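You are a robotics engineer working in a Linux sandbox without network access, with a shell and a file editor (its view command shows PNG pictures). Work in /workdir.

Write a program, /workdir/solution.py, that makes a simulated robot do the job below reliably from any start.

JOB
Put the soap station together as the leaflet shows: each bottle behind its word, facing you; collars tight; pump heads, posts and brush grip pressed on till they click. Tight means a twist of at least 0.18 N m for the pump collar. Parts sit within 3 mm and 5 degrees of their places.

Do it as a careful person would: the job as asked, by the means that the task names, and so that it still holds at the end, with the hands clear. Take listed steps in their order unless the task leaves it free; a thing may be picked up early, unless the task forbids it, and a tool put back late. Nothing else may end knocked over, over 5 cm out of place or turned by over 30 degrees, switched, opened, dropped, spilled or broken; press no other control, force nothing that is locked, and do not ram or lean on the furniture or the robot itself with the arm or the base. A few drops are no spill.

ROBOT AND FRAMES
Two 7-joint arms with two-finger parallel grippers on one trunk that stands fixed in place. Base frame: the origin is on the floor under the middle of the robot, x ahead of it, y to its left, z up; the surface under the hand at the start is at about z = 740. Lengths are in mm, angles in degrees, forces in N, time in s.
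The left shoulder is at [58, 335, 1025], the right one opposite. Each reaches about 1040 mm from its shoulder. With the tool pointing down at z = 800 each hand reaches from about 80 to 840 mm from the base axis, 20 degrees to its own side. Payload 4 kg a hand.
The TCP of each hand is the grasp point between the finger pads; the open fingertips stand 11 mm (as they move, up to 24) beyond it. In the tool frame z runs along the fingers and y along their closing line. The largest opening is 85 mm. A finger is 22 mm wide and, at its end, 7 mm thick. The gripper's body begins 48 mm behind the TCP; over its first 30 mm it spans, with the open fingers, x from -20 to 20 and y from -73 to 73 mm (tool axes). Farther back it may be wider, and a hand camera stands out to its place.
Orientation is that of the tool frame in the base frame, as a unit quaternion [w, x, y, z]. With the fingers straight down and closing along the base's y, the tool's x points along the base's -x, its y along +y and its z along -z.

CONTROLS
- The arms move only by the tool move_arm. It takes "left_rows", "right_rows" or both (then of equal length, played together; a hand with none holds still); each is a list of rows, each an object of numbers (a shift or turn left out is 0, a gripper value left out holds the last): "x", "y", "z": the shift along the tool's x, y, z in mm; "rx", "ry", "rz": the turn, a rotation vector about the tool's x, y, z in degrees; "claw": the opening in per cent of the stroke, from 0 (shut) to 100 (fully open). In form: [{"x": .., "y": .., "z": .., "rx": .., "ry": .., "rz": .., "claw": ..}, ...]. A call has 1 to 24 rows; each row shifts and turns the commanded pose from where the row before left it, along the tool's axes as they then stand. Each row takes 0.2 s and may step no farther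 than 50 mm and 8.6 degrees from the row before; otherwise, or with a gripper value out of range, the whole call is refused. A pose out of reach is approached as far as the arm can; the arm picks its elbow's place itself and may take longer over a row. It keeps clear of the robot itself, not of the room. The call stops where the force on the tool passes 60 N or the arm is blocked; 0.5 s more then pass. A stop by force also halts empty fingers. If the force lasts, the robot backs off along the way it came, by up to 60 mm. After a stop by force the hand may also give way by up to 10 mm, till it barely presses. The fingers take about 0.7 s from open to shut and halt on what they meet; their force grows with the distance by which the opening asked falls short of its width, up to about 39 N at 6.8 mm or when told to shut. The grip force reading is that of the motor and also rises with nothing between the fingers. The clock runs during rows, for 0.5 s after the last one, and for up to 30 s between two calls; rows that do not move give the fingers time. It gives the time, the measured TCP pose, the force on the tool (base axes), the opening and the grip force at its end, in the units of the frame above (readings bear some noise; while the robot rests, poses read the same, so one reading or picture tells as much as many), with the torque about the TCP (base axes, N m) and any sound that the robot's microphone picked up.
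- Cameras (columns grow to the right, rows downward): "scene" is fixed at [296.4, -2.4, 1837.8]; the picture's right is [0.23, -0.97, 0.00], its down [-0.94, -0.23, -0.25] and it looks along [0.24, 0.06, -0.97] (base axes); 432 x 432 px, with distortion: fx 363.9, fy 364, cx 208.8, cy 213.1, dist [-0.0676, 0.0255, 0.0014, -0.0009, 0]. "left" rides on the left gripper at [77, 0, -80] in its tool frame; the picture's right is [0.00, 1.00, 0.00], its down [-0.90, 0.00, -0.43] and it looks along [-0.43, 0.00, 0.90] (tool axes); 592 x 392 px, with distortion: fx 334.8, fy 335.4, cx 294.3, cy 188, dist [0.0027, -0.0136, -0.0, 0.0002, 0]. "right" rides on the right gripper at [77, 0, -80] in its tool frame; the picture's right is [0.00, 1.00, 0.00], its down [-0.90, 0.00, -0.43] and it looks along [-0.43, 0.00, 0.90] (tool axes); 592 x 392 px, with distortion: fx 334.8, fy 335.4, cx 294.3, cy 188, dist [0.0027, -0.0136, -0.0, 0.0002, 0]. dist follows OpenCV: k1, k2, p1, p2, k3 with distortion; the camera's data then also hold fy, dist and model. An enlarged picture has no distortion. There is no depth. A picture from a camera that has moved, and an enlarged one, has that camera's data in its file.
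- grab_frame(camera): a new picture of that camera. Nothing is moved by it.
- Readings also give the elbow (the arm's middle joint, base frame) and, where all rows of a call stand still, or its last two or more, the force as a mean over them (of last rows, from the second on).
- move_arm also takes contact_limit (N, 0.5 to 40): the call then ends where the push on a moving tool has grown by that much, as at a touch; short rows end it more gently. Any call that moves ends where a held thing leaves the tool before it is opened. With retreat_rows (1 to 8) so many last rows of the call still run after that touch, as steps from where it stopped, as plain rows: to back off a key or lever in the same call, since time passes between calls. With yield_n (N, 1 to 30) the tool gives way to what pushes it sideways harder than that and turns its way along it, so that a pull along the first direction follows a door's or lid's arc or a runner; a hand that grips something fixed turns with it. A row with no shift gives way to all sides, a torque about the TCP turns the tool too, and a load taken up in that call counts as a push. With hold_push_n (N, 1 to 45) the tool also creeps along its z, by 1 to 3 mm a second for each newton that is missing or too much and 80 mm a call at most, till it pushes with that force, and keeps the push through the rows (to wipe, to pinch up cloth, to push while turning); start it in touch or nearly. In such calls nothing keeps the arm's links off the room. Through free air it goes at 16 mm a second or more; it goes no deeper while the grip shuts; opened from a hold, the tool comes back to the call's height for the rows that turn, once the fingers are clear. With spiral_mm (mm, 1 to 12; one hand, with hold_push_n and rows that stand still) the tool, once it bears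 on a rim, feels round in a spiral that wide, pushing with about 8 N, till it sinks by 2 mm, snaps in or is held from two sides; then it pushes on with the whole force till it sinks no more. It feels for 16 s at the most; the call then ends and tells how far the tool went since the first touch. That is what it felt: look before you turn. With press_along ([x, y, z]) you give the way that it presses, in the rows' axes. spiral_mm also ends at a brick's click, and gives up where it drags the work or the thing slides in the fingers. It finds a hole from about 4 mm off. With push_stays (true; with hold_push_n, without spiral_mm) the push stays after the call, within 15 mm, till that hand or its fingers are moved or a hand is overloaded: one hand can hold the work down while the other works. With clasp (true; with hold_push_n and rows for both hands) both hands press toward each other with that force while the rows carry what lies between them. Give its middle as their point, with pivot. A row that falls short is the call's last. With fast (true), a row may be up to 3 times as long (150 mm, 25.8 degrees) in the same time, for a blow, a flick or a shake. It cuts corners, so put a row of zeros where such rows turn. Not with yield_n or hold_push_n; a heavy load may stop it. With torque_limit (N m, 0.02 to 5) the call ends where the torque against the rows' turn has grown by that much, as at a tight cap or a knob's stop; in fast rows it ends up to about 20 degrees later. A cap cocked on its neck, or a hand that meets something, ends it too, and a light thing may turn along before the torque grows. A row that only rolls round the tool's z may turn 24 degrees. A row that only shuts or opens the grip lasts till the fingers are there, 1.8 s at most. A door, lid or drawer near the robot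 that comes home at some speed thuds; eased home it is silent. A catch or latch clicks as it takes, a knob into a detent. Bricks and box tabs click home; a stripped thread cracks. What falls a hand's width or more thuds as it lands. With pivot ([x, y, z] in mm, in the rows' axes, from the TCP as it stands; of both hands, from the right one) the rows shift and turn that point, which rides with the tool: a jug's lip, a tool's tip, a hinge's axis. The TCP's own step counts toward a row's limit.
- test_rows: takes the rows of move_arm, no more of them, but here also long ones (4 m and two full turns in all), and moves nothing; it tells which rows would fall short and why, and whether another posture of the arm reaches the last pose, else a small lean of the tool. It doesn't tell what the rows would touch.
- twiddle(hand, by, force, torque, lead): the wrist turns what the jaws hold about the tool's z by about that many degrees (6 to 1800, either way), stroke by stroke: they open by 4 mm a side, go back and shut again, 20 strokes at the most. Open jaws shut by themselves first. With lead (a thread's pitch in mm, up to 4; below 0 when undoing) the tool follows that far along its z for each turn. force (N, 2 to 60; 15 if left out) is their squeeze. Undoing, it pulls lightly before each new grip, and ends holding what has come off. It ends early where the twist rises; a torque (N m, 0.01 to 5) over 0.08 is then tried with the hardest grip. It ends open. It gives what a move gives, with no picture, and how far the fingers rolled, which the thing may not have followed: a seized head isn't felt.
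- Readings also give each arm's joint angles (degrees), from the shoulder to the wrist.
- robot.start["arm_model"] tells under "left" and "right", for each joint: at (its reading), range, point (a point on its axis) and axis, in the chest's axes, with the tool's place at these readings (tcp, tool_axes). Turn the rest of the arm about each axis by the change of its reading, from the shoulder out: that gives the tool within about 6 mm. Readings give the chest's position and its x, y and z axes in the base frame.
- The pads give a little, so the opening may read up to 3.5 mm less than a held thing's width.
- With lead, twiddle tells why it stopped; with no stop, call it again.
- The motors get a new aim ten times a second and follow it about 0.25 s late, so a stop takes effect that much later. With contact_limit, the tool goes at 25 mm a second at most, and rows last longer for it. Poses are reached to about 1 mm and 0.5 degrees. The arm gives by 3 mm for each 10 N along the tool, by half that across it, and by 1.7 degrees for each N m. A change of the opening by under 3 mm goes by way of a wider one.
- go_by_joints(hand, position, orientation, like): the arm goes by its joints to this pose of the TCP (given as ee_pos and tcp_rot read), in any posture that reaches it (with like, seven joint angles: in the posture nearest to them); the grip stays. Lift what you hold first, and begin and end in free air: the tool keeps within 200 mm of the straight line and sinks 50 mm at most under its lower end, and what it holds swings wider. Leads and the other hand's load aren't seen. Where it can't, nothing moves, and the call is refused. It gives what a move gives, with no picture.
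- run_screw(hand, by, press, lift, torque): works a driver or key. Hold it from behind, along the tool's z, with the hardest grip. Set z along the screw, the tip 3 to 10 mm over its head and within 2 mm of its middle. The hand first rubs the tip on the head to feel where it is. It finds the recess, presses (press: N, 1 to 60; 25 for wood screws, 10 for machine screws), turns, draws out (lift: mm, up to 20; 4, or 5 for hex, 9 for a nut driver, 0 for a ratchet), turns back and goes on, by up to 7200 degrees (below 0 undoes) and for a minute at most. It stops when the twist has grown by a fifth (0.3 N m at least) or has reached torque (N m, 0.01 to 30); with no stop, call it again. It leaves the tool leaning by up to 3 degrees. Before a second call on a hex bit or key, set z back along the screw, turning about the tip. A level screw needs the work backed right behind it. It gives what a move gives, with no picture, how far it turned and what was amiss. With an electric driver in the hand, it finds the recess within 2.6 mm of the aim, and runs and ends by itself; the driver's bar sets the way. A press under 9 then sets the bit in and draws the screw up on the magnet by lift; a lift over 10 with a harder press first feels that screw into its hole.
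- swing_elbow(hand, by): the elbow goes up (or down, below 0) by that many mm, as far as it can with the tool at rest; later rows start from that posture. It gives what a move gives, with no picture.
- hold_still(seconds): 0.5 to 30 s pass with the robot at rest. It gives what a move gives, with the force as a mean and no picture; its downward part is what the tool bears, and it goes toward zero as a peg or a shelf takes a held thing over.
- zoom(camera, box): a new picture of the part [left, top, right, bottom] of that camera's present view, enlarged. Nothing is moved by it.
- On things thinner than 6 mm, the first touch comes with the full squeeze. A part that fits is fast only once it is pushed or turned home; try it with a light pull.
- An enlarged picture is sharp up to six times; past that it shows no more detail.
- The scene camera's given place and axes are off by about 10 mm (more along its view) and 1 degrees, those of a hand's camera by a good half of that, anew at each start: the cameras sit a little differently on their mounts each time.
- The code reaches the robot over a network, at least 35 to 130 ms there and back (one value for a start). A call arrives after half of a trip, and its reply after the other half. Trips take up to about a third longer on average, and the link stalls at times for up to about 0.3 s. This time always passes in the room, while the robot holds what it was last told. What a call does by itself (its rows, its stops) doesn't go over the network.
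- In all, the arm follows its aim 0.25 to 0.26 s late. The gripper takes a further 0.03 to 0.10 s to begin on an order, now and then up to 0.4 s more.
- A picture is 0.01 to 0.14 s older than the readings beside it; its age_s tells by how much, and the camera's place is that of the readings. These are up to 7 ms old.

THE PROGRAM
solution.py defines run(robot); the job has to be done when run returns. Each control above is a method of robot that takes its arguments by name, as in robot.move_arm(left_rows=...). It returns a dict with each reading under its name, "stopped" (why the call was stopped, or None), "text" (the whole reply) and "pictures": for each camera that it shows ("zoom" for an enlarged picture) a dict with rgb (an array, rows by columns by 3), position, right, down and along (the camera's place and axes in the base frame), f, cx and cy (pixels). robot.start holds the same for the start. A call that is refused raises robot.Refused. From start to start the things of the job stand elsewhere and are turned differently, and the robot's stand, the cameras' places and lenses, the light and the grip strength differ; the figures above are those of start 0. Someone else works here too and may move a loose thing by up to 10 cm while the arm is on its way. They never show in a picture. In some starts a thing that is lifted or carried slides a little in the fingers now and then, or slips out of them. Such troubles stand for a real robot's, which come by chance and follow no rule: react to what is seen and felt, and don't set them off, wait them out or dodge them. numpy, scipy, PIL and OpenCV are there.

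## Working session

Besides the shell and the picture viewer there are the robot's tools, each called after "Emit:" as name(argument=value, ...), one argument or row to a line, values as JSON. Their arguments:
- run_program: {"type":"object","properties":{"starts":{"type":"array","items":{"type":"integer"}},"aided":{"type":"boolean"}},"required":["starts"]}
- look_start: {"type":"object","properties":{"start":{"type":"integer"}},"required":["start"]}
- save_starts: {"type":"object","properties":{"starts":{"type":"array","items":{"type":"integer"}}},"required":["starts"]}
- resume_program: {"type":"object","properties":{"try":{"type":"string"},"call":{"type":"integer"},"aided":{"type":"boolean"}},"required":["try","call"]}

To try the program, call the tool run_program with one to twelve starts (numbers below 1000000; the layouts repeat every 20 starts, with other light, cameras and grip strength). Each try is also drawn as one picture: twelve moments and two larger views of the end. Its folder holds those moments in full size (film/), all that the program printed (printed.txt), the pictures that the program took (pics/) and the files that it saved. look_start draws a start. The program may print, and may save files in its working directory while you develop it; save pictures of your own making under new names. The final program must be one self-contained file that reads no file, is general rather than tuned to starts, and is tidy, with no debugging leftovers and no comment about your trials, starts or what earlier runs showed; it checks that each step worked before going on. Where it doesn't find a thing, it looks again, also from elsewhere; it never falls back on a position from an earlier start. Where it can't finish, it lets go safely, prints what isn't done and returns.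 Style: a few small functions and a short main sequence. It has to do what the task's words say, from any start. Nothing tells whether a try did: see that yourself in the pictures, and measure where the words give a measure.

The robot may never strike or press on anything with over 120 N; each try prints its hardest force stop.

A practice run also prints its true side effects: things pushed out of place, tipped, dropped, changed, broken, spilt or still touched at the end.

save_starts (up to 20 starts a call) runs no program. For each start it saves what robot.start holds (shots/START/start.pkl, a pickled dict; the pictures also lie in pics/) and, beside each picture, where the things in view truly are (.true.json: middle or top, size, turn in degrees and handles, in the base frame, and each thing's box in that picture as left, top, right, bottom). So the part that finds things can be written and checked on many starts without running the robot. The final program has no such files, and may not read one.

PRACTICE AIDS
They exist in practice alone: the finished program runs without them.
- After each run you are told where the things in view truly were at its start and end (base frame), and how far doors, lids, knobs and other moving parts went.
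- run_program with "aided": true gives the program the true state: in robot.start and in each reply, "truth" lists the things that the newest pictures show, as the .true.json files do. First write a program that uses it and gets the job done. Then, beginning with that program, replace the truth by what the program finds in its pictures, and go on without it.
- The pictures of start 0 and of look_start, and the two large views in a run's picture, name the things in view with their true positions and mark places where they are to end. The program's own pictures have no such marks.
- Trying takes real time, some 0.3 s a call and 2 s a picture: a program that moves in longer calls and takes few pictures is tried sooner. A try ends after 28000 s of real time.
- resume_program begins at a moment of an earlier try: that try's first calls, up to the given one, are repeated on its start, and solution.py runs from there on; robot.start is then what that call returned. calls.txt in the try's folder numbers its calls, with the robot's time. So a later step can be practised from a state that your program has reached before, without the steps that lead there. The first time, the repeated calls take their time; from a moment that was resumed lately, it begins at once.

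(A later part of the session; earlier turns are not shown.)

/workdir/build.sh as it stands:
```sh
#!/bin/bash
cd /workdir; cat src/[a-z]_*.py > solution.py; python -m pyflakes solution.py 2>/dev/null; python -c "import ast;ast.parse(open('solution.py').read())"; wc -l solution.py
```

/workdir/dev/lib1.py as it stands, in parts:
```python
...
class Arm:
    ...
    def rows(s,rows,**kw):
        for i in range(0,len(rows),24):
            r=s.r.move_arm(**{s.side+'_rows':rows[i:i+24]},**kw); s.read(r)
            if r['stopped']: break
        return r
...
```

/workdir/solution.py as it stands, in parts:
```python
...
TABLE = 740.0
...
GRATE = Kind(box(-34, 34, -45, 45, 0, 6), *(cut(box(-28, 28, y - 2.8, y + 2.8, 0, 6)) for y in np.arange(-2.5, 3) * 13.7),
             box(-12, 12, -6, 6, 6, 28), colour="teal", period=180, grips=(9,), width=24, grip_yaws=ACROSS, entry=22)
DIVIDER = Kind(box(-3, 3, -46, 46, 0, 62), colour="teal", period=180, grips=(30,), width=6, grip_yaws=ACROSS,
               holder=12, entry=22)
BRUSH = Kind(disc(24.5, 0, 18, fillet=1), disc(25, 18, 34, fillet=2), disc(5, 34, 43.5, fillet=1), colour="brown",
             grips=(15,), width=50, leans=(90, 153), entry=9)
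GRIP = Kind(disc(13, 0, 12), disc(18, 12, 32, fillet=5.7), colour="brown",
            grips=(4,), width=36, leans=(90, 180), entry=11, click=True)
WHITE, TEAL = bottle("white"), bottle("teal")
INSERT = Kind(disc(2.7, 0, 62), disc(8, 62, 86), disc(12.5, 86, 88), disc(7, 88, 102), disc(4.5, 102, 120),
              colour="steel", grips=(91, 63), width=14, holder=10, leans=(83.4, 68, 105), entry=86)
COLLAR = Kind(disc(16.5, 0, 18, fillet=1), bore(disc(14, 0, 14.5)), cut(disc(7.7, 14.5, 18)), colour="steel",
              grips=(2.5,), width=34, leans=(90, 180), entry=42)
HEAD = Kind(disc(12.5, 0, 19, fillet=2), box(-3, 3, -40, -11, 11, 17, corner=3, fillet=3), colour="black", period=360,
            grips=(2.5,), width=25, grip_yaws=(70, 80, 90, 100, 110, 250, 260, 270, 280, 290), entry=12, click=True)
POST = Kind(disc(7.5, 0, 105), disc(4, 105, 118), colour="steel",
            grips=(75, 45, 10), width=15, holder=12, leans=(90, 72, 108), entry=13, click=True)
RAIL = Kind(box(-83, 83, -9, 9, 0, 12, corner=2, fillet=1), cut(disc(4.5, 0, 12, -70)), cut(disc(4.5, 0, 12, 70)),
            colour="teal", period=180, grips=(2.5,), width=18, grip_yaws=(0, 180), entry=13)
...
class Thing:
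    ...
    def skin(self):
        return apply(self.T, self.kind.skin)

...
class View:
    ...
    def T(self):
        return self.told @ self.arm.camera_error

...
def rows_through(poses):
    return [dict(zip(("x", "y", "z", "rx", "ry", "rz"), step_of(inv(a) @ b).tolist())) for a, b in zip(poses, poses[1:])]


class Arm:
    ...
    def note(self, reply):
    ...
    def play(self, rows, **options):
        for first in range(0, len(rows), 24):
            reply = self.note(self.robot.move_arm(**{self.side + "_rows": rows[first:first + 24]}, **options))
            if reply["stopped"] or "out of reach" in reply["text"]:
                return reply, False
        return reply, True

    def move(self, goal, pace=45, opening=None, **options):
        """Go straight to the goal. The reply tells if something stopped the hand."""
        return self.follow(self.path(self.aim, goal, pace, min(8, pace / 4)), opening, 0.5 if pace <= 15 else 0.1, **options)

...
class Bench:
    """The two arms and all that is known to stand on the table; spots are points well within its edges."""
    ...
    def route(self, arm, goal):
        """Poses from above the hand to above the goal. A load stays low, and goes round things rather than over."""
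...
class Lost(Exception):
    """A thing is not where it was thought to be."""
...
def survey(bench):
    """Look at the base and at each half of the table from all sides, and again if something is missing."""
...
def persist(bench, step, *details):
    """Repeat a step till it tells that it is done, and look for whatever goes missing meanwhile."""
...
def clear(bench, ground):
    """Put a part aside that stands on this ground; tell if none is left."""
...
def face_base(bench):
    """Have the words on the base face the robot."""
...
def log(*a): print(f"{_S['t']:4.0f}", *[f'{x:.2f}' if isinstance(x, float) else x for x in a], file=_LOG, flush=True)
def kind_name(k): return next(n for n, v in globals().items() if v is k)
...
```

Emit:
run_program(
  starts=[123,125,126,128,129,131],
  aided=true,
)

```text
start 123: the program ran to its end; ended at 1007 s after 475 calls; force stops 0; side effects: none; picture: runs/022_start123/film.png
truly, at the start (base frame, mm): soap station base middle [549.0, 114.0, 764.0], turned 79.0 degrees; white soap bottle middle [441.0, 507.0, 795.0], turned -60.0 degrees; pump insert middle [646.0, 444.0, 810.0], turned 88.0 degrees; teal soap bottle middle [523.0, 336.0, 795.0], turned -93.0 degrees; pump insert middle [643.0, 384.0, 810.0], turned 88.0 degrees; sponge divider middle [519.0, -108.0, 783.0], turned -92.0 degrees; sponge grate middle [391.0, -361.0, 754.0], turned 156.0 degrees; brush head middle [404.0, 57.0, 762.0], turned -113.0 degrees; cloth rail middle [355.0, -183.0, 746.0], turned -107.0 degrees; pump collar middle [551.0, 414.0, 749.0], turned 73.0 degrees; pump head middle [376.0, 465.0, 749.0], turned -2.0 degrees; rail post middle [517.0, -168.0, 811.0], turned 88.0 degrees; pump collar middle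 [381.0, -16.0, 749.0], turned 129.0 degrees; pump head middle [339.0, 366.0, 749.0], turned 160.0 degrees; rail post middle [515.0, -221.0, 811.0], turned 88.0 degrees; brush grip middle [388.0, 177.0, 756.0], turned -166.0 degrees
truly, at the end (base frame, mm): soap station base middle [550.0, 115.0, 764.0], turned -90.0 degrees; white soap bottle middle [537.0, 63.0, 807.0], turned -89.0 degrees; pump insert middle [537.0, 63.0, 836.0], turned 44.0 degrees; teal soap bottle middle [538.0, -3.0, 807.0], turned -90.0 degrees; pump insert middle [538.0, -3.0, 836.0], turned 42.0 degrees; sponge divider middle [537.0, 175.0, 783.0], turned -90.0 degrees; sponge grate middle [537.0, 130.0, 766.0], turned 90.0 degrees; brush head middle [538.0, 219.0, 774.0], turned -84.0 degrees; cloth rail middle [602.0, 183.0, 885.0], turned -90.0 degrees; pump collar middle [537.0, 63.0, 858.0], turned 33.0 degrees; pump head middle [524.0, -3.0, 894.0], turned -91.0 degrees; rail post middle [602.0, 253.0, 833.0], turned 118.0 degrees; pump collar middle [538.0, -3.0, 858.0], turned 130.0 degrees; pump head middle [522.0, 63.0, 894.0], turned -90.0 degrees; rail post middle [602.0, 113.0, 833.0], turned 118.0 degrees; brush grip middle [538.0, 219.0, 802.0], turned -153.0 degrees

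start 125: the program ran to its end; ended at 872 s after 418 calls; force stops 0; side effects: none; picture: runs/022_start125/film.png
truly, at the start (base frame, mm): soap station base middle [598.0, -48.0, 764.0], turned -93.0 degrees; white soap bottle middle [386.0, 325.0, 795.0], turned -65.0 degrees; pump insert middle [596.0, 238.0, 810.0], turned 109.0 degrees; teal soap bottle middle [437.0, 224.0, 795.0], turned 82.0 degrees; pump insert middle [615.0, 181.0, 810.0], turned 109.0 degrees; sponge divider middle [604.0, -249.0, 783.0], turned -89.0 degrees; sponge grate middle [379.0, -463.0, 754.0], turned -42.0 degrees; brush head middle [500.0, -455.0, 762.0], turned 99.0 degrees; cloth rail middle [422.0, -272.0, 746.0], turned 167.0 degrees; pump collar middle [646.0, 348.0, 749.0], turned -152.0 degrees; pump head middle [357.0, 64.0, 749.0], turned 174.0 degrees; rail post middle [604.0, -309.0, 811.0], turned 91.0 degrees; pump collar middle [482.0, 90.0, 749.0], turned -73.0 degrees; pump head middle [344.0, 199.0, 749.0], turned 90.0 degrees; rail post middle [605.0, -362.0, 811.0], turned 91.0 degrees; brush grip middle [468.0, -131.0, 756.0], turned 172.0 degrees
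truly, at the end (base frame, mm): soap station base middle [598.0, -48.0, 764.0], turned -93.0 degrees; white soap bottle middle [582.0, -99.0, 807.0], turned -92.0 degrees; pump insert middle [578.0, -165.0, 836.0], turned 78.0 degrees; teal soap bottle middle [577.0, -164.0, 807.0], turned -92.0 degrees; pump insert middle [582.0, -98.0, 836.0], turned 99.0 degrees; sponge divider middle [589.0, 12.0, 783.0], turned -93.0 degrees; sponge grate middle [586.0, -31.0, 766.0], turned -94.0 degrees; brush head middle [590.0, 58.0, 774.0], turned 142.0 degrees; cloth rail middle [653.0, 17.0, 885.0], turned -93.0 degrees; pump collar middle [582.0, -99.0, 858.0], turned 170.0 degrees; pump head middle [567.0, -98.0, 894.0], turned -93.0 degrees; rail post middle [649.0, -53.0, 833.0], turned 118.0 degrees; pump collar middle [577.0, -164.0, 858.0], turned -115.0 degrees; pump head middle [563.0, -164.0, 894.0], turned -94.0 degrees; rail post middle [658.0, 87.0, 833.0], turned 96.0 degrees; brush grip middle [590.0, 58.0, 802.0], turned -160.0 degrees
truly, parts that move: pizza box lid flap turns from 90 (shut) to 0 (open) degrees: 0 at the start, 0 to 0 on the way, 0 at the end

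start 126: the program ran to its end; ended at 912 s after 433 calls; force stops 0; side effects: none; picture: runs/022_start126/film.png
truly, at the start (base frame, mm): soap station base middle [618.0, 54.0, 764.0], turned -88.0 degrees; white soap bottle middle [443.0, 435.0, 795.0], turned -173.0 degrees; pump insert middle [664.0, 332.0, 810.0], turned 105.0 degrees; teal soap bottle middle [550.0, 279.0, 795.0], turned -48.0 degrees; pump insert middle [680.0, 274.0, 810.0], turned 105.0 degrees; sponge divider middle [679.0, -209.0, 783.0], turned -78.0 degrees; sponge grate middle [485.0, -381.0, 754.0], turned 135.0 degrees; brush head middle [509.0, -217.0, 762.0], turned -124.0 degrees; cloth rail middle [446.0, 14.0, 746.0], turned 46.0 degrees; pump collar middle [466.0, 172.0, 749.0], turned -99.0 degrees; pump head middle [487.0, 351.0, 749.0], turned -97.0 degrees; rail post middle [691.0, -267.0, 811.0], turned 102.0 degrees; pump collar middle [408.0, 148.0, 749.0], turned 131.0 degrees; pump head middle [737.0, -25.0, 749.0], turned -178.0 degrees; rail post middle [702.0, -319.0, 811.0], turned 102.0 degrees; brush grip middle [740.0, 99.0, 756.0], turned -80.0 degrees
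truly, at the end (base frame, mm): soap station base middle [618.0, 54.0, 764.0], turned -88.0 degrees; white soap bottle middle [608.0, 1.0, 807.0], turned -88.0 degrees; teal soap bottle middle [609.0, -65.0, 807.0], turned -88.0 degrees; sponge divider middle [603.0, 113.0, 783.0], turned -88.0 degrees; sponge grate middle [605.0, 70.0, 766.0], turned 92.0 degrees; brush head middle [604.0, 159.0, 774.0], turned -131.0 degrees; cloth rail middle [667.0, 125.0, 885.0], turned 92.0 degrees; pump collar middle [608.0, 1.0, 858.0], turned -138.0 degrees; pump head middle [595.0, -65.0, 894.0], turned -89.0 degrees; rail post middle [666.0, 194.0, 833.0], turned 154.0 degrees; pump collar middle [609.0, -65.0, 858.0], turned 91.0 degrees; pump head middle [593.0, 1.0, 894.0], turned -89.0 degrees; rail post middle [670.0, 54.0, 833.0], turned 95.0 degrees; brush grip middle [604.0, 159.0, 802.0], turned -108.0 degrees; pizza box lid flap middle [555.0, -703.0, 741.0], turned to 0.0 degrees (shut 90.0, open 0.0)
truly, parts that move: pizza box lid flap turns from 90 (shut) to 0 (open) degrees: 0 at the start, 0 to 0 on the way, 0 at the end

start 128: the program ran to its end; ended at 947 s after 444 calls; force stops 0; side effects: none; picture: runs/022_start128/film.png
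truly, at the start (base frame, mm): soap station base middle [555.0, 153.0, 764.0], turned -92.0 degrees; white soap bottle middle [405.0, 545.0, 795.0], turned -125.0 degrees; pump insert middle [565.0, 461.0, 810.0], turned 98.0 degrees; teal soap bottle middle [386.0, 393.0, 795.0], turned -96.0 degrees; pump insert middle [573.0, 402.0, 810.0], turned 98.0 degrees; sponge divider middle [580.0, -62.0, 783.0], turned -103.0 degrees; sponge grate middle [339.0, -339.0, 754.0], turned -77.0 degrees; brush head middle [394.0, -69.0, 762.0], turned 179.0 degrees; cloth rail middle [281.0, -175.0, 746.0], turned 85.0 degrees; pump collar middle [332.0, 293.0, 749.0], turned 37.0 degrees; pump head middle [474.0, 350.0, 749.0], turned 133.0 degrees; rail post middle [567.0, -120.0, 811.0], turned 77.0 degrees; pump collar middle [308.0, -35.0, 749.0], turned -177.0 degrees; pump head middle [398.0, 317.0, 749.0], turned 139.0 degrees; rail post middle [556.0, -172.0, 811.0], turned 77.0 degrees; brush grip middle [342.0, -135.0, 756.0], turned -15.0 degrees
truly, at the end (base frame, mm): soap station base middle [555.0, 153.0, 764.0], turned -92.0 degrees; white soap bottle middle [540.0, 101.0, 807.0], turned -91.0 degrees; teal soap bottle middle [538.0, 36.0, 807.0], turned -93.0 degrees; sponge divider middle [544.0, 213.0, 783.0], turned -92.0 degrees; sponge grate middle [542.0, 169.0, 766.0], turned 88.0 degrees; brush head middle [546.0, 257.0, 774.0], turned -132.0 degrees; cloth rail middle [609.0, 218.0, 885.0], turned 88.0 degrees; pump collar middle [540.0, 101.0, 858.0], turned 12.0 degrees; pump head middle [526.0, 101.0, 894.0], turned -93.0 degrees; rail post middle [612.0, 289.0, 833.0], turned 124.0 degrees; pump collar middle [538.0, 36.0, 858.0],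 turned -153.0 degrees; pump head middle [524.0, 36.0, 894.0], turned -92.0 degrees; rail post middle [607.0, 149.0, 833.0], turned 122.0 degrees; brush grip middle [546.0, 257.0, 802.0], turned 34.0 degrees; pizza box lid flap middle [455.0, -603.0, 741.0], turned to 0.0 degrees (shut 90.0, open 0.0); pizza box left lid wing middle [349.0, -711.0, 741.0], turned to 0.0 degrees (shut 90.0, open 0.0)
truly, parts that move: pizza box lid flap turns from 90 (shut) to 0 (open) degrees: 0 at the start, 0 to 0 on the way, 0 at the end; pizza box left lid wing turns from 90 (shut) to 0 (open) degrees: 0 at the start, 0 to 0 on the way, 0 at the end

start 129: the program ran to its end; ended at 1147 s after 554 calls; force stops 0; side effects: none; picture: runs/022_start129/film.png
truly, at the start (base frame, mm): soap station base middle [475.0, -22.0, 764.0], turned 178.0 degrees; white soap bottle middle [323.0, 366.0, 795.0], turned -178.0 degrees; pump insert middle [610.0, 189.0, 810.0], turned 89.0 degrees; teal soap bottle middle [498.0, 115.0, 795.0], turned 41.0 degrees; pump insert middle [609.0, 129.0, 810.0], turned 89.0 degrees; sponge divider middle [521.0, -319.0, 783.0], turned -100.0 degrees; sponge grate middle [367.0, -437.0, 754.0], turned 121.0 degrees; brush head middle [505.0, -152.0, 762.0], turned 120.0 degrees; cloth rail middle [297.0, -286.0, 746.0], turned -74.0 degrees; pump collar middle [418.0, 261.0, 749.0], turned -74.0 degrees; pump head middle [297.0, 156.0, 749.0], turned -133.0 degrees; rail post middle [510.0, -378.0, 811.0], turned 80.0 degrees; pump collar middle [286.0, -54.0, 749.0], turned 4.0 degrees; pump head middle [388.0, -155.0, 749.0], turned -163.0 degrees; rail post middle [501.0, -430.0, 811.0], turned 80.0 degrees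; brush grip middle [393.0, -263.0, 756.0], turned 154.0 degrees
truly, at the end (base frame, mm): soap station base middle [476.0, -61.0, 764.0], turned -90.0 degrees; white soap bottle middle [463.0, -113.0, 807.0], turned -88.0 degrees; teal soap bottle middle [464.0, -179.0, 807.0], turned -90.0 degrees; sponge divider middle [463.0, -1.0, 783.0], turned -90.0 degrees; sponge grate middle [463.0, -47.0, 766.0], turned 90.0 degrees; brush head middle [463.0, 45.0, 774.0], turned 94.0 degrees; cloth rail middle [527.0, 6.0, 885.0], turned -90.0 degrees; pump collar middle [463.0, -113.0, 858.0], turned -112.0 degrees; pump head middle [450.0, -179.0, 894.0], turned -89.0 degrees; rail post middle [528.0, -63.0, 833.0], turned 111.0 degrees; pump collar middle [464.0, -179.0, 858.0], turned -37.0 degrees; pump head middle [449.0, -113.0, 894.0], turned -90.0 degrees; rail post middle [528.0, 77.0, 833.0], turned 130.0 degrees; brush grip middle [463.0, 45.0, 802.0], turned -173.0 degrees; post holder middle [511.0, -373.0, 753.0], turned -100.0 degrees; pizza box lid flap middle [455.0, -803.0, 741.0], turned to 0.0 degrees (shut 90.0, open 0.0)
truly, parts that move: pizza box lid flap turns from 90 (shut) to 0 (open) degrees: 0 at the start, 0 to 0 on the way, 0 at the end

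start 131: the program ran to its end; ended at 999 s after 449 calls; force stops 0; side effects: none; picture: runs/022_start131/film.png
truly, at the start (base frame, mm): soap station base middle [503.0, 67.0, 764.0], turned -87.0 degrees; white soap bottle middle [379.0, 400.0, 795.0], turned -104.0 degrees; pump insert middle [559.0, 348.0, 810.0], turned 90.0 degrees; teal soap bottle middle [468.0, 273.0, 795.0], turned -89.0 degrees; pump insert middle [559.0, 288.0, 810.0], turned 90.0 degrees; sponge divider middle [602.0, -185.0, 783.0], turned -88.0 degrees; sponge grate middle [424.0, -263.0, 754.0], turned -55.0 degrees; brush head middle [384.0, -370.0, 762.0], turned -2.0 degrees; cloth rail middle [328.0, 10.0, 746.0], turned -59.0 degrees; pump head middle [365.0, 264.0, 749.0], turned 156.0 degrees; rail post middle [604.0, -245.0, 811.0], turned 92.0 degrees; pump collar middle [341.0, 129.0, 749.0], turned 37.0 degrees; pump head middle [265.0, -172.0, 749.0], turned 7.0 degrees; rail post middle [606.0, -298.0, 811.0], turned 92.0 degrees; brush grip middle [311.0, -290.0, 756.0], turned 117.0 degrees; post holder middle [604.0, -240.0, 753.0], turned -88.0 degrees
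truly, at the end (base frame, mm): soap station base middle [503.0, 67.0, 764.0], turned -87.0 degrees; white soap bottle middle [493.0, 15.0, 807.0], turned -87.0 degrees; teal soap bottle middle [496.0, -51.0, 807.0], turned -87.0 degrees; sponge divider middle [486.0, 126.0, 783.0], turned -87.0 degrees; sponge grate middle [490.0, 82.0, 766.0], turned -87.0 degrees; brush head middle [485.0, 170.0, 774.0], turned 32.0 degrees; cloth rail middle [550.0, 137.0, 885.0], turned -87.0 degrees; pump collar middle [493.0, 15.0, 858.0], turned -5.0 degrees; pump head middle [478.0, 14.0, 894.0], turned -87.0 degrees; rail post middle [555.0, 68.0, 833.0], turned 137.0 degrees; pump collar middle [496.0, -51.0, 858.0], turned 20.0 degrees; pump head middle [482.0, -52.0, 894.0], turned -88.0 degrees; rail post middle [547.0, 208.0, 833.0], turned 104.0 degrees; brush grip middle [485.0, 170.0, 802.0], turned 154.0 degrees; pizza box lid flap middle [455.0, -653.0, 741.0], turned to 0.0 degrees (shut 90.0, open 0.0); pizza box left lid wing middle [349.0, -761.0, 741.0], turned to 0.0 degrees (shut 90.0, open 0.0)
truly, parts that move: pizza box lid flap turns from 90 (shut) to 0 (open) degrees: 0 at the start, 0 to 0 on the way, 0 at the end; pizza box lid turns from 90 (shut) to 0 (open) degrees: 0 at the start, 0 to 0 on the way, 0 at the end; pizza box left lid wing turns from 90 (shut) to 0 (open) degrees: 0 at the start, 0 to 0 on the way, 0 at the end
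```

```bash
cd /workdir; cp -r src /tmp/src_022; for s in 123 125 126 128 129 131; do echo == $s; K='LOST|SLID|Not done|cpu|stopped|left the|heard: (?!snap)|touch [3-9]' python dev/lg.py 022_start$s; cat runs/022_start$s/printed.txt; done
```

```text
== 123
241 LOST GRATE
674 l [535.9 -2.6 874.3] F [-0.7 -0.5 0.2] w 50.50 ['fingers rolled: 733.0', 'strokes: 7', 'stopped: the twist at the wrist rose to the torque asked for']
719 touch 3 [-0.5 2. 0.7]
802 l [536. 63.7 874.6] F [-0.7 0.5 0.3] w 51.00 ['fingers rolled: 734.0', 'strokes: 7', 'stopped: the twist at the wrist rose to the torque asked for']
1007 cpu 136.72
== 125
546 r [577.6 -165.3 872.9] F [0.6 0. 0.8] w 49.90 ['fingers rolled: 715.0', 'strokes: 6', 'stopped: the twist at the wrist rose to the torque asked for']
675 r [582.7 -101.1 874.2] F [-0.3 -0.2 -0.1] w 51.30 ['fingers rolled: 753.0', 'strokes: 6', 'stopped: the twist at the wrist rose to the torque asked for']
872 cpu 108.42
== 126
276 SLID
462 touch 3 [1.2 -1.1 9.5]
465 touch 4 [1.7 1.2 9.3]
468 touch 5 [-0.6 2.1 9.6]
472 touch 6 [-0.1 -1.4 6.5]
475 touch 7 [0.3 -0.8 1. ]
547 r [609. -65.2 872.9] F [0.9 -0.3 0.4] w 50.20 ['fingers rolled: 726.0', 'strokes: 6', 'stopped: the twist at the wrist rose to the torque asked for']
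659 r [606.8 0.4 873.7] F [0.9 -0.4 0.6] w 50.50 ['fingers rolled: 716.0', 'strokes: 6', 'stopped: the twist at the wrist rose to the torque asked for']
805 r [695.4 30.4 911.4] F [-0.1 0. -0.7] w 0.00 ['the held thing left the tool; the commanded pose is now the measured one']
805 LOST POST
912 cpu 130.81
== 128
213 touch 3 [-0.8 0.2 5.7]
217 touch 4 [0.7 -0.7 5.8]
220 touch 5 [-1. -1. 5.6]
224 touch 6 [0.6 -1.2 5.9]
227 touch 7 [0.6 -0.8 5.8]
230 touch 8 [0.7 0.1 5.7]
234 touch 9 [1. 0.4 5.7]
308 SLID
375 l [443.3 58.4 884.7] F [-0.2 0.1 -0.1] w 0.10 ['the held thing left the tool; the commanded pose is now the measured one']
375 LOST TEAL
632 l [538.8 35.2 873.8] F [0.6 0.2 0.6] w 50.10 ['fingers rolled: 737.0', 'strokes: 7', 'stopped: the twist at the wrist rose to the torque asked for']
756 l [541.1 101.5 875. ] F [-0.6 0.3 0.6] w 50.00 ['fingers rolled: 723.0', 'strokes: 7', 'stopped: the twist at the wrist rose to the torque asked for']
947 cpu 120.57
== 129
691 touch 3 [-0.8 -0.3 0.9]
762 r [463.6 -180.4 873.3] F [0.5 0.3 0.1] w 50.10 ['fingers rolled: 738.0', 'strokes: 6', 'stopped: the twist at the wrist rose to the torque asked for']
814 touch 3 [-0.4 1.2 7.3]
818 touch 4 [0.9 -0.7 7.1]
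822 touch 5 [0.8 1. 0.1]
902 l [461.8 -114.1 874.3] F [-0.7 -0.2 0.5] w 50.50 ['fingers rolled: 741.0', 'strokes: 7', 'stopped: the twist at the wrist rose to the torque asked for']
1075 LOST RAIL
1147 cpu 151.23
== 131
208 touch 3 [0.8 0.4 0. ]
231 r [364.4 -265.7 798.5] F [-1.5 0.8 3. ] w 9.90 ['the held thing left the tool; the commanded pose is now the measured one']
231 LOST BRUSH
413 SLID
536 LOST COLLAR
672 l [496.7 -50.7 873. ] F [0.2 1. 0.3] w 49.90 ['fingers rolled: 731.0', 'strokes: 7', 'stopped: the twist at the wrist rose to the torque asked for']
793 l [492.7 15.5 873.6] F [0.2 -0.5 -0.4] w 51.50 ['fingers rolled: 723.0', 'strokes: 7', 'stopped: the twist at the wrist rose to the torque asked for']
943 SLID
999 cpu 141.27
```

View /workdir/runs/022_start129/film.png

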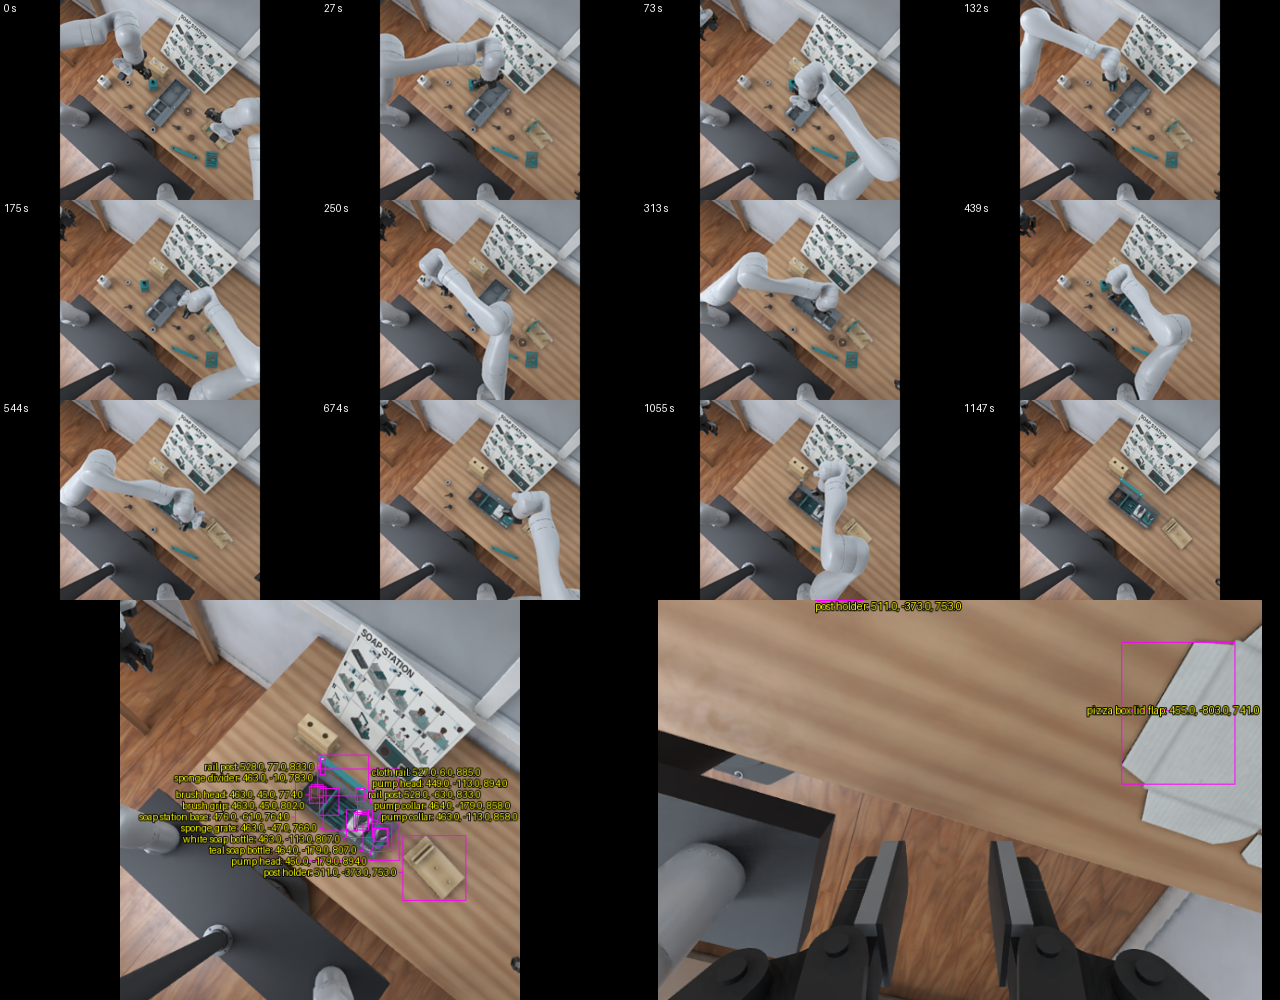

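```bash
cd /workdir; mkdir -p keep && cp -r src keep/src_022; python dev/lg.py 022_start126 790 860 'again .* 0\.[0-4]. \[|test'; echo; python dev/lg.py 022_start128 190 245 'test'; echo;  python dev/lg.py 022_start128 360 420 'again .* 0\.[0-4]. \[|test'
```

```text
805 r [695.4 30.4 911.4] F [-0.1 0. -0.7] w 0.00 ['the held thing left the tool; the commanded pose is now the measured one']
805 LOST POST
832 FIT again 0.47 0 POST 0.74 [711.1 5.9 799. ] yaw 2.1 tilt 0.0 | off [0.1 0.9 0. ] true yaw 126.00 tilt 0
832 FIT again 0.47 0.12 POST 0.74 [711.1 5.9 799.2] yaw 2.3 tilt 0.0 | off [0.1 0.9 0.2] true yaw 126.00 tilt 0
832 FIT again 0.23 0.12 POST 0.52 [673.8 93.4 772.7] yaw -87.8 tilt 90.6 | off [-37.2 88.4 -26.3] true yaw 126.00 tilt 0
832 PLAN POST left 0.86 tilts 15 15 winds 189.03 156.58 to [665.8 56.2 875. ] 0.00
856 FIT refit POST 0.86 [711.2 6. 799. ] yaw 2.1 tilt 0.0 | off [0.2 1. 0. ] true yaw 126.00 tilt 0

196 FIT hand DIVIDER 0.70 [542. 213.2 829.7] yaw 88.1 tilt 0.6 | off [-1. 0.2 4.7] true yaw -92.00 tilt 0
196 held 0.94 0.70
196 slide [-1.4 0.1 0.1 -0. -0.3 0.2] 0.19 0.03
196 FIT refit BASE 0.78 [554.3 153. 764. ] yaw -92.1 tilt 0.0 | off [-0.7 0. 0. ] true yaw -92.00 tilt 0
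204 r [534.4 214.1 814.4] F [0.3 -0.8 0.2] w 5.90 ["TOUCH's line, as far along as the tool got"]
204 touch 0 [0.2 0.2 5.7]
206 r [534.6 214.4 814.4] F [0.1 -0.2 1.6] w 5.90 ["TOUCH's line, as far along as the tool got"]
206 touch 1 [0.4 0.5 5.7]
210 r [534.2 214. 814.3] F [0. 1.1 0.7] w 5.90 ["TOUCH's line, as far along as the tool got"]
210 touch 2 [-0. 0.2 5.6]
213 r [533.4 213.7 814.4] F [-0.3 2.1 0.2] w 5.90 ["TOUCH's line, as far along as the tool got"]
213 touch 3 [-0.8 0.2 5.7]
217 r [534.9 213.3 814.5] F [0.2 3.6 0.5] w 5.90 ["TOUCH's line, as far along as the tool got"]
217 touch 4 [0.7 -0.7 5.8]
220 r [533.1 212.3 814.3] F [0.5 3.5 -0.9] w 5.90 ["TOUCH's line, as far along as the tool got"]
220 touch 5 [-1. -1. 5.6]
224 r [534.9 213.1 814.6] F [-2.3 1. -0.5] w 5.90 ["TOUCH's line, as far along as the tool got"]
224 touch 6 [0.6 -1.2 5.9]
227 r [534.8 213.3 814.5] F [-1.1 -1. 1. ] w 5.90 ["TOUCH's line, as far along as the tool got"]
227 touch 7 [0.6 -0.8 5.8]
230 r [534.9 214.2 814.4] F [-1.7 -2. 1.4] w 5.90 ["TOUCH's line, as far along as the tool got"]
230 touch 8 [0.7 0.1 5.7]
234 r [535.2 214.6 814.4] F [-0.8 -1. 0. ] w 5.90 ["TOUCH's line, as far along as the tool got"]
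234 touch 9 [1. 0.4 5.7]
237 r [534. 214.7 814.2] F [-0.5 -2.7 1.3] w 5.90 ["TOUCH's line, as far along as the tool got"]
237 touch 10 [-0.1 0.8 5.5]
240 FIT seated DIVIDER 0.93 [543. 213.4 782.8] yaw 88.0 tilt 0.4 | off [-1. -0.6 -0.2] true yaw -92.00 tilt 0
240 off its seat [-0. 0.3 -0.2 -0.4 -0. 0.1] [92.6]
240 STEP brush head

361 FIT refit TEAL 0.64 [386.1 394.2 795. ] yaw -95.1 tilt 0.0 | off [0.1 1.2 0. ] true yaw -96.00 tilt 0
375 l [443.3 58.4 884.7] F [-0.2 0.1 -0.1] w 0.10 ['the held thing left the tool; the commanded pose is now the measured one']
375 LOST TEAL
387 FIT again 0.65 0 TEAL 0.62 [430.5 77.5 795. ] yaw 81.1 tilt 0.0 | off [0.5 0.5 0. ] true yaw -99.00 tilt 0
387 FIT again 0.65 0.12 TEAL 0.62 [430.5 77.5 794.6] yaw 81.1 tilt 0.0 | off [0.5 0.5 -0.4] true yaw -99.00 tilt 0
387 word TEAL [1.3 0.1 49.3 0.4]
387 PLAN TEAL left 0.09 tilts 0 0 winds 115.62 119.77 to [538. 35.1 838. ] 0.00
400 FIT refit TEAL 0.73 [430.7 77.9 795. ] yaw -99.5 tilt 0.0 | off [0.7 0.9 0. ] true yaw -99.00 tilt 0
413 FIT hand TEAL 0.74 [537.9 36.9 852.5] yaw -92.2 tilt 0.6 | off [-0.1 1.9 -0.5] true yaw -92.00 tilt 0
413 held 0.74 0.74
413 FIT refit BASE 0.73 [555.6 153.9 764. ] yaw -92.1 tilt 0.0 | off [0.6 0.9 0. ] true yaw -92.00 tilt 0
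```

```bash
cd /workdir && cat > dev/xdrop.py <<'EOF'


# drop test: open the fingers somewhere on a carry; go on with the independent steps after a failure
_rng = np.random.default_rng(int(time.time() * 1000) % 100000)
_DROP = {'p': {GRATE: .3, DIVIDER: .5, BRUSH: .4, GRIP: .5, WHITE: .25, TEAL: .25, INSERT: .5, COLLAR: .5, HEAD: .6, POST: .5, RAIL: .5}, 'seen': set()}
_travel = Bench.travel
def _drop_travel(self, arm, goal, opening=None):
    t = arm.load
    if t and t.kind in _DROP['p'] and t not in _DROP['seen']:
        _DROP['seen'].add(t)
        if _rng.random() < _DROP['p'][t.kind]:
            up, *W = self.route(arm, goal); f = _rng.uniform(0.05, 1.0)
            arm.move(up, 30)
            n = max(2, int(len(W) * f)); rows = rows_through([arm.aim, *W[:n]])
            rows[max(0, n - 2)]['claw'] = min(100, (t.kind.width + 25) / 0.85)
            arm.play(rows); arm.note(arm.robot.hold_still(seconds=1.5))
            log('DROPPED', kind_name(t.kind), t.T[:3, 3], float(f))
            arm.load = None
            raise Lost(t)
    _travel(self, arm, goal, opening)
Bench.travel = _drop_travel
def assemble(bench, todo):
    survey(bench); face_base(bench); bad = []
    for name, kind, seat in list(todo):
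        if seat[:2] in bad or kind is RAIL and any(b[1] == 52 for b in bad): continue
        log("STEP", name)
        try:
            persist(bench, mount, kind, seat)
            if kind is HEAD: persist(bench, point_spout, bench.mounted[-1])
            if kind is COLLAR: persist(bench, tighten, bench.mounted[-1])
        except Unfinished as e:
            log('FAILED', name, e); print('FAILED', name, e); bad.append(seat[:2]); bench.missing.clear()
            for t in bench.loose:
                if t.kind is kind and t in _DROP['seen']: bench.loose.remove(t); bench.fixed += [t] * int(t.skin[:, 2].min() < TABLE + 13); break
    todo.clear()
EOF
./build.sh && cat dev/xdrop.py >> solution.py
```

```text
1411 solution.py
```

Emit:
run_program(
  starts=[140,141,142,145,147,150],
  aided=true,
)

```text
start 140: the program ran to its end; ended at 936 s after 420 calls; force stops 0; side effects: none; picture: runs/023_start140/film.png
truly, at the start (base frame, mm): soap station base middle [623.0, 30.0, 764.0], turned -90.0 degrees; white soap bottle middle [574.0, 335.0, 795.0], turned 15.0 degrees; pump insert middle [679.0, 325.0, 810.0], turned 97.0 degrees; teal soap bottle middle [463.0, 220.0, 795.0], turned -170.0 degrees; pump insert middle [687.0, 265.0, 810.0], turned 97.0 degrees; sponge divider middle [601.0, -188.0, 783.0], turned -94.0 degrees; sponge grate middle [510.0, -423.0, 754.0], turned -113.0 degrees; brush head middle [408.0, 51.0, 762.0], turned 24.0 degrees; cloth rail middle [413.0, -363.0, 746.0], turned 82.0 degrees; pump collar middle [639.0, 431.0, 749.0], turned -13.0 degrees; pump head middle [429.0, -166.0, 749.0], turned 79.0 degrees; rail post middle [597.0, -248.0, 811.0], turned 86.0 degrees; pump collar middle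 [573.0, 224.0, 749.0], turned 167.0 degrees; pump head middle [425.0, 346.0, 749.0], turned -5.0 degrees; rail post middle [593.0, -301.0, 811.0], turned 86.0 degrees; brush grip middle [735.0, 64.0, 756.0], turned 121.0 degrees
truly, at the end (base frame, mm): soap station base middle [623.0, 30.0, 764.0], turned -90.0 degrees; white soap bottle middle [609.0, -22.0, 807.0], turned -90.0 degrees; pump insert middle [574.0, 44.0, 774.0], turned 88.0 degrees; teal soap bottle middle [610.0, -89.0, 807.0], turned -90.0 degrees; sponge divider middle [609.0, 90.0, 783.0], turned -90.0 degrees; sponge grate middle [611.0, 46.0, 766.0], turned -90.0 degrees; brush head middle [611.0, 134.0, 774.0], turned 35.0 degrees; cloth rail middle [674.0, 99.0, 885.0], turned 90.0 degrees; pump collar middle [610.0, -89.0, 858.0], turned -55.0 degrees; pump head middle [519.0, -23.0, 749.0], turned 125.0 degrees; rail post middle [675.0, 168.0, 833.0], turned 120.0 degrees; pump collar middle [573.0, 224.0, 749.0], turned 167.0 degrees; pump head middle [596.0, -88.0, 894.0], turned -91.0 degrees; rail post middle [675.0, 28.0, 833.0], turned 104.0 degrees; brush grip middle [611.0, 134.0, 802.0], turned 72.0 degrees
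FAILED HANDS insert I lost sight of a part

start 141: the program ran to its end; ended at 2302 s after 1122 calls; force stops 0; side effects: none; picture: runs/023_start141/film.png
truly, at the start (base frame, mm): soap station base middle [554.0, 12.0, 764.0], turned -93.0 degrees; white soap bottle middle [353.0, 459.0, 795.0], turned -76.0 degrees; pump insert middle [564.0, 367.0, 810.0], turned 90.0 degrees; teal soap bottle middle [452.0, 297.0, 795.0], turned 45.0 degrees; pump insert middle [563.0, 307.0, 810.0], turned 90.0 degrees; sponge divider middle [510.0, -196.0, 783.0], turned -99.0 degrees; sponge grate middle [463.0, -458.0, 754.0], turned -154.0 degrees; brush head middle [322.0, 5.0, 762.0], turned 82.0 degrees; cloth rail middle [384.0, -98.0, 746.0], turned 161.0 degrees; pump collar middle [691.0, 215.0, 749.0], turned 149.0 degrees; pump head middle [439.0, 97.0, 749.0], turned 133.0 degrees; rail post middle [500.0, -255.0, 811.0], turned 81.0 degrees; pump collar middle [325.0, 322.0, 749.0], turned -130.0 degrees; pump head middle [443.0, 177.0, 749.0], turned 10.0 degrees; rail post middle [491.0, -308.0, 811.0], turned 81.0 degrees; brush grip middle [582.0, -388.0, 756.0], turned 50.0 degrees
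truly, at the end (base frame, mm): soap station base middle [554.0, 12.0, 764.0], turned -93.0 degrees; white soap bottle middle [538.0, -39.0, 807.0], turned -93.0 degrees; pump insert middle [537.0, -39.0, 836.0], turned -64.0 degrees; teal soap bottle middle [537.0, -105.0, 807.0], turned -93.0 degrees; pump insert middle [536.0, -105.0, 836.0], turned 50.0 degrees; sponge divider middle [545.0, 55.0, 780.0], turned 91.0 degrees; sponge grate middle [544.0, 27.0, 766.0], turned -92.0 degrees; brush head middle [547.0, 117.0, 774.0], turned 108.0 degrees; cloth rail middle [609.0, 78.0, 885.0], turned 87.0 degrees; pump collar middle [658.0, 123.0, 757.0], turned 35.0 degrees; pump head middle [471.0, -24.0, 749.0], turned 64.0 degrees; rail post middle [612.0, 147.0, 833.0], turned 90.0 degrees; pump collar middle [537.0, -105.0, 858.0], turned 176.0 degrees; pump head middle [451.0, 290.0, 749.0], turned -31.0 degrees; rail post middle [606.0, 7.0, 833.0], turned 108.0 degrees; brush grip middle [547.0, 117.0, 802.0], turned 105.0 degrees
truly, parts that move: pizza box lid flap turns from 90 (shut) to 0 (open) degrees: 0 at the start, 0 to 0 on the way, 0 at the end
FAILED sponge divider I lost sight of a part
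FAILED HANDS collar I find no way to put a part down anew
FAILED DISHES pump head it didn't work in several tries

start 142: the program ran to its end; ended at 936 s after 386 calls; force stops 0; side effects: sc pump1 on the floor; picture: runs/023_start142/film.png
truly, at the start (base frame, mm): soap station base middle [523.0, -20.0, 764.0], turned -90.0 degrees; white soap bottle middle [512.0, 372.0, 795.0], turned -108.0 degrees; pump insert middle [616.0, 309.0, 810.0], turned 125.0 degrees; teal soap bottle middle [336.0, 176.0, 795.0], turned -35.0 degrees; pump insert middle [651.0, 260.0, 810.0], turned 125.0 degrees; sponge divider middle [502.0, -244.0, 783.0], turned -106.0 degrees; sponge grate middle [474.0, -460.0, 754.0], turned 106.0 degrees; brush head middle [371.0, -262.0, 762.0], turned 97.0 degrees; cloth rail middle [371.0, -20.0, 746.0], turned -60.0 degrees; pump collar middle [278.0, -26.0, 749.0], turned -6.0 degrees; pump head middle [417.0, 170.0, 749.0], turned -6.0 degrees; rail post middle [485.0, -302.0, 811.0], turned 74.0 degrees; pump collar middle [288.0, -170.0, 749.0], turned 148.0 degrees; pump head middle [334.0, 101.0, 749.0], turned -68.0 degrees; rail post middle [471.0, -353.0, 811.0], turned 74.0 degrees; brush grip middle [330.0, -386.0, 756.0], turned -69.0 degrees
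truly, at the end (base frame, mm): soap station base middle [523.0, -20.0, 764.0], turned -90.0 degrees; white soap bottle middle [511.0, -71.0, 807.0], turned -90.0 degrees; pump insert middle [605.0, -99.0, 749.0], turned -36.0 degrees; teal soap bottle middle [510.0, -137.0, 807.0], turned -90.0 degrees; sponge divider middle [511.0, 40.0, 783.0], turned -90.0 degrees; sponge grate middle [510.0, -5.0, 766.0], turned 90.0 degrees; brush head middle [512.0, 87.0, 774.0], turned 133.0 degrees; cloth rail middle [371.0, -20.0, 746.0], turned -60.0 degrees; pump collar middle [278.0, -26.0, 749.0], turned -6.0 degrees; pump head middle [417.0, 170.0, 749.0], turned -6.0 degrees; rail post middle [575.0, 118.0, 833.0], turned 87.0 degrees; pump collar middle [288.0, -170.0, 749.0], turned 148.0 degrees; pump head middle [334.0, 101.0, 749.0], turned -68.0 degrees; rail post middle [614.0, -85.0, 770.0], turned 102.0 degrees; brush grip middle [512.0, 87.0, 802.0], turned 20.0 degrees; pizza box lid flap middle [455.0, -753.0, 741.0], turned to 0.0 degrees (shut 90.0, open 0.0)
truly, parts that move: pizza box lid flap turns from 90 (shut) to 0 (open) degrees: 0 at the start, 0 to 0 on the way, 0 at the end
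FAILED DISHES insert I find no way to put a part down anew
FAILED HANDS insert I find no way to put a part down anew
FAILED right post I find no way to put a part down anew

start 145: the program ran to its end; ended at 1531 s after 710 calls; force stops 0; side effects: none; picture: runs/023_start145/film.png
truly, at the start (base frame, mm): soap station base middle [598.0, -48.0, 764.0], turned -93.0 degrees; white soap bottle middle [386.0, 325.0, 795.0], turned -65.0 degrees; pump insert middle [596.0, 237.0, 810.0], turned 109.0 degrees; teal soap bottle middle [437.0, 224.0, 795.0], turned 82.0 degrees; pump insert middle [615.0, 181.0, 810.0], turned 109.0 degrees; sponge divider middle [603.0, -250.0, 783.0], turned -89.0 degrees; sponge grate middle [379.0, -464.0, 754.0], turned -42.0 degrees; brush head middle [500.0, -455.0, 762.0], turned 99.0 degrees; cloth rail middle [422.0, -273.0, 746.0], turned 167.0 degrees; pump collar middle [646.0, 348.0, 749.0], turned -152.0 degrees; pump head middle [357.0, 64.0, 749.0], turned 174.0 degrees; rail post middle [604.0, -310.0, 811.0], turned 91.0 degrees; pump collar middle [482.0, 90.0, 749.0], turned -73.0 degrees; pump head middle [344.0, 199.0, 749.0], turned 90.0 degrees; rail post middle [605.0, -363.0, 811.0], turned 91.0 degrees; brush grip middle [468.0, -131.0, 756.0], turned 172.0 degrees
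truly, at the end (base frame, mm): soap station base middle [598.0, -48.0, 764.0], turned -93.0 degrees; white soap bottle middle [581.0, -100.0, 807.0], turned -93.0 degrees; teal soap bottle middle [578.0, -165.0, 807.0], turned -95.0 degrees; sponge divider middle [589.0, 13.0, 783.0], turned -93.0 degrees; sponge grate middle [585.0, -30.0, 766.0], turned -94.0 degrees; brush head middle [592.0, 59.0, 774.0], turned 145.0 degrees; cloth rail middle [654.0, 16.0, 885.0], turned -94.0 degrees; pump collar middle [581.0, -100.0, 858.0], turned 175.0 degrees; pump head middle [566.0, -99.0, 894.0], turned -94.0 degrees; rail post middle [658.0, 87.0, 833.0], turned 102.0 degrees; pump collar middle [578.0, -165.0, 858.0], turned -120.0 degrees; pump head middle [564.0, -164.0, 894.0], turned -93.0 degrees; rail post middle [650.0, -53.0, 833.0], turned 122.0 degrees; brush grip middle [592.0, 59.0, 802.0], turned -158.0 degrees; pizza box lid flap middle [505.0, -753.0, 741.0], turned to 0.0 degrees (shut 90.0, open 0.0); pizza box left lid wing middle [399.0, -861.0, 741.0], turned to 0.0 degrees (shut 90.0, open 0.0)
truly, parts that move: pizza box lid flap turns from 90 (shut) to 0 (open) degrees: 0 at the start, 0 to 0 on the way, 0 at the end; pizza box lid turns from 90 (shut) to 0 (open) degrees: 0 at the start, 0 to 0 on the way, 0 at the end; pizza box left lid wing turns from 90 (shut) to 0 (open) degrees: 0 at the start, 0 to 0 on the way, 0 at the end

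start 147: the program ran to its end; ended at 2008 s after 1042 calls; force stops 0; side effects: none; picture: runs/023_start147/film.png
truly, at the start (base frame, mm): soap station base middle [613.0, 0.0, 764.0], turned -92.0 degrees; white soap bottle middle [474.0, 321.0, 795.0], turned 24.0 degrees; pump insert middle [607.0, 276.0, 810.0], turned 85.0 degrees; teal soap bottle middle [459.0, 181.0, 795.0], turned 37.0 degrees; pump insert middle [602.0, 216.0, 810.0], turned 85.0 degrees; sponge divider middle [630.0, -293.0, 783.0], turned -97.0 degrees; sponge grate middle [484.0, -427.0, 754.0], turned 165.0 degrees; brush head middle [418.0, -277.0, 762.0], turned -80.0 degrees; cloth rail middle [394.0, -136.0, 746.0], turned 123.0 degrees; pump collar middle [433.0, 84.0, 749.0], turned -167.0 degrees; pump head middle [394.0, 289.0, 749.0], turned 117.0 degrees; rail post middle [623.0, -352.0, 811.0], turned 83.0 degrees; pump collar middle [491.0, -241.0, 749.0], turned 13.0 degrees; pump head middle [341.0, 123.0, 749.0], turned -12.0 degrees; rail post middle [616.0, -405.0, 811.0], turned 83.0 degrees; brush grip middle [352.0, -400.0, 756.0], turned 67.0 degrees
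truly, at the end (base frame, mm): soap station base middle [613.0, 0.0, 764.0], turned -92.0 degrees; white soap bottle middle [484.0, 292.0, 795.0], turned 16.0 degrees; pump insert middle [607.0, 276.0, 810.0], turned 85.0 degrees; teal soap bottle middle [476.0, 77.0, 766.0], turned 96.0 degrees; pump insert middle [602.0, 216.0, 810.0], turned 85.0 degrees; sponge divider middle [624.0, -61.0, 777.0], turned 145.0 degrees; sponge grate middle [600.0, 16.0, 766.0], turned 88.0 degrees; brush head middle [603.0, 105.0, 774.0], turned -48.0 degrees; cloth rail middle [667.0, 66.0, 885.0], turned 88.0 degrees; pump collar middle [439.0, 116.0, 749.0], turned -164.0 degrees; pump head middle [394.0, 289.0, 749.0], turned 117.0 degrees; rail post middle [669.0, 137.0, 833.0], turned 130.0 degrees; pump collar middle [489.0, -241.0, 749.0], turned 13.0 degrees; pump head middle [341.0, 123.0, 749.0], turned -12.0 degrees; rail post middle [665.0, -3.0, 833.0], turned 104.0 degrees; brush grip middle [603.0, 105.0, 802.0], turned 58.0 degrees
FAILED sponge divider I lost sight of a part
FAILED HANDS bottle it didn't work in several tries
FAILED DISHES bottle I lost sight of a part

start 150: the program ran to its end; ended at 1078 s after 493 calls; force stops 0; side effects: none; picture: runs/023_start150/film.png
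truly, at the start (base frame, mm): soap station base middle [531.0, 14.0, 764.0], turned -86.0 degrees; white soap bottle middle [440.0, 348.0, 795.0], turned 42.0 degrees; pump insert middle [555.0, 330.0, 810.0], turned 90.0 degrees; teal soap bottle middle [377.0, 224.0, 795.0], turned -138.0 degrees; pump insert middle [555.0, 270.0, 810.0], turned 90.0 degrees; sponge divider middle [554.0, -198.0, 783.0], turned -95.0 degrees; sponge grate middle [381.0, -445.0, 754.0], turned 71.0 degrees; brush head middle [644.0, -417.0, 762.0], turned 89.0 degrees; cloth rail middle [392.0, -280.0, 746.0], turned 39.0 degrees; pump collar middle [740.0, 323.0, 749.0], turned 134.0 degrees; pump head middle [399.0, 71.0, 749.0], turned 112.0 degrees; rail post middle [549.0, -258.0, 811.0], turned 85.0 degrees; pump collar middle [413.0, -61.0, 749.0], turned 145.0 degrees; pump head middle [289.0, 85.0, 749.0], turned -58.0 degrees; rail post middle [544.0, -311.0, 811.0], turned 85.0 degrees; brush grip middle [378.0, -151.0, 756.0], turned -3.0 degrees
truly, at the end (base frame, mm): soap station base middle [531.0, 14.0, 764.0], turned -87.0 degrees; white soap bottle middle [521.0, -39.0, 807.0], turned -86.0 degrees; pump insert middle [526.0, -105.0, 836.0], turned 55.0 degrees; teal soap bottle middle [526.0, -105.0, 807.0], turned -86.0 degrees; pump insert middle [451.0, -578.0, 749.0], turned 78.0 degrees; sponge divider middle [514.0, 72.0, 783.0], turned -86.0 degrees; sponge grate middle [518.0, 29.0, 766.0], turned 94.0 degrees; brush head middle [512.0, 119.0, 774.0], turned 140.0 degrees; cloth rail middle [413.0, 44.0, 746.0], turned 72.0 degrees; pump collar middle [740.0, 323.0, 749.0], turned 134.0 degrees; pump head middle [386.0, 85.0, 749.0], turned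 159.0 degrees; rail post middle [575.0, 154.0, 833.0], turned 136.0 degrees; pump collar middle [526.0, -105.0, 858.0], turned 123.0 degrees; pump head middle [511.0, -106.0, 894.0], turned -87.0 degrees; rail post middle [583.0, 15.0, 833.0], turned -62.0 degrees; brush grip middle [512.0, 119.0, 802.0], turned 31.0 degrees
FAILED HANDS insert I lost sight of a part
FAILED cloth rail I find no way to put a part down anew
```

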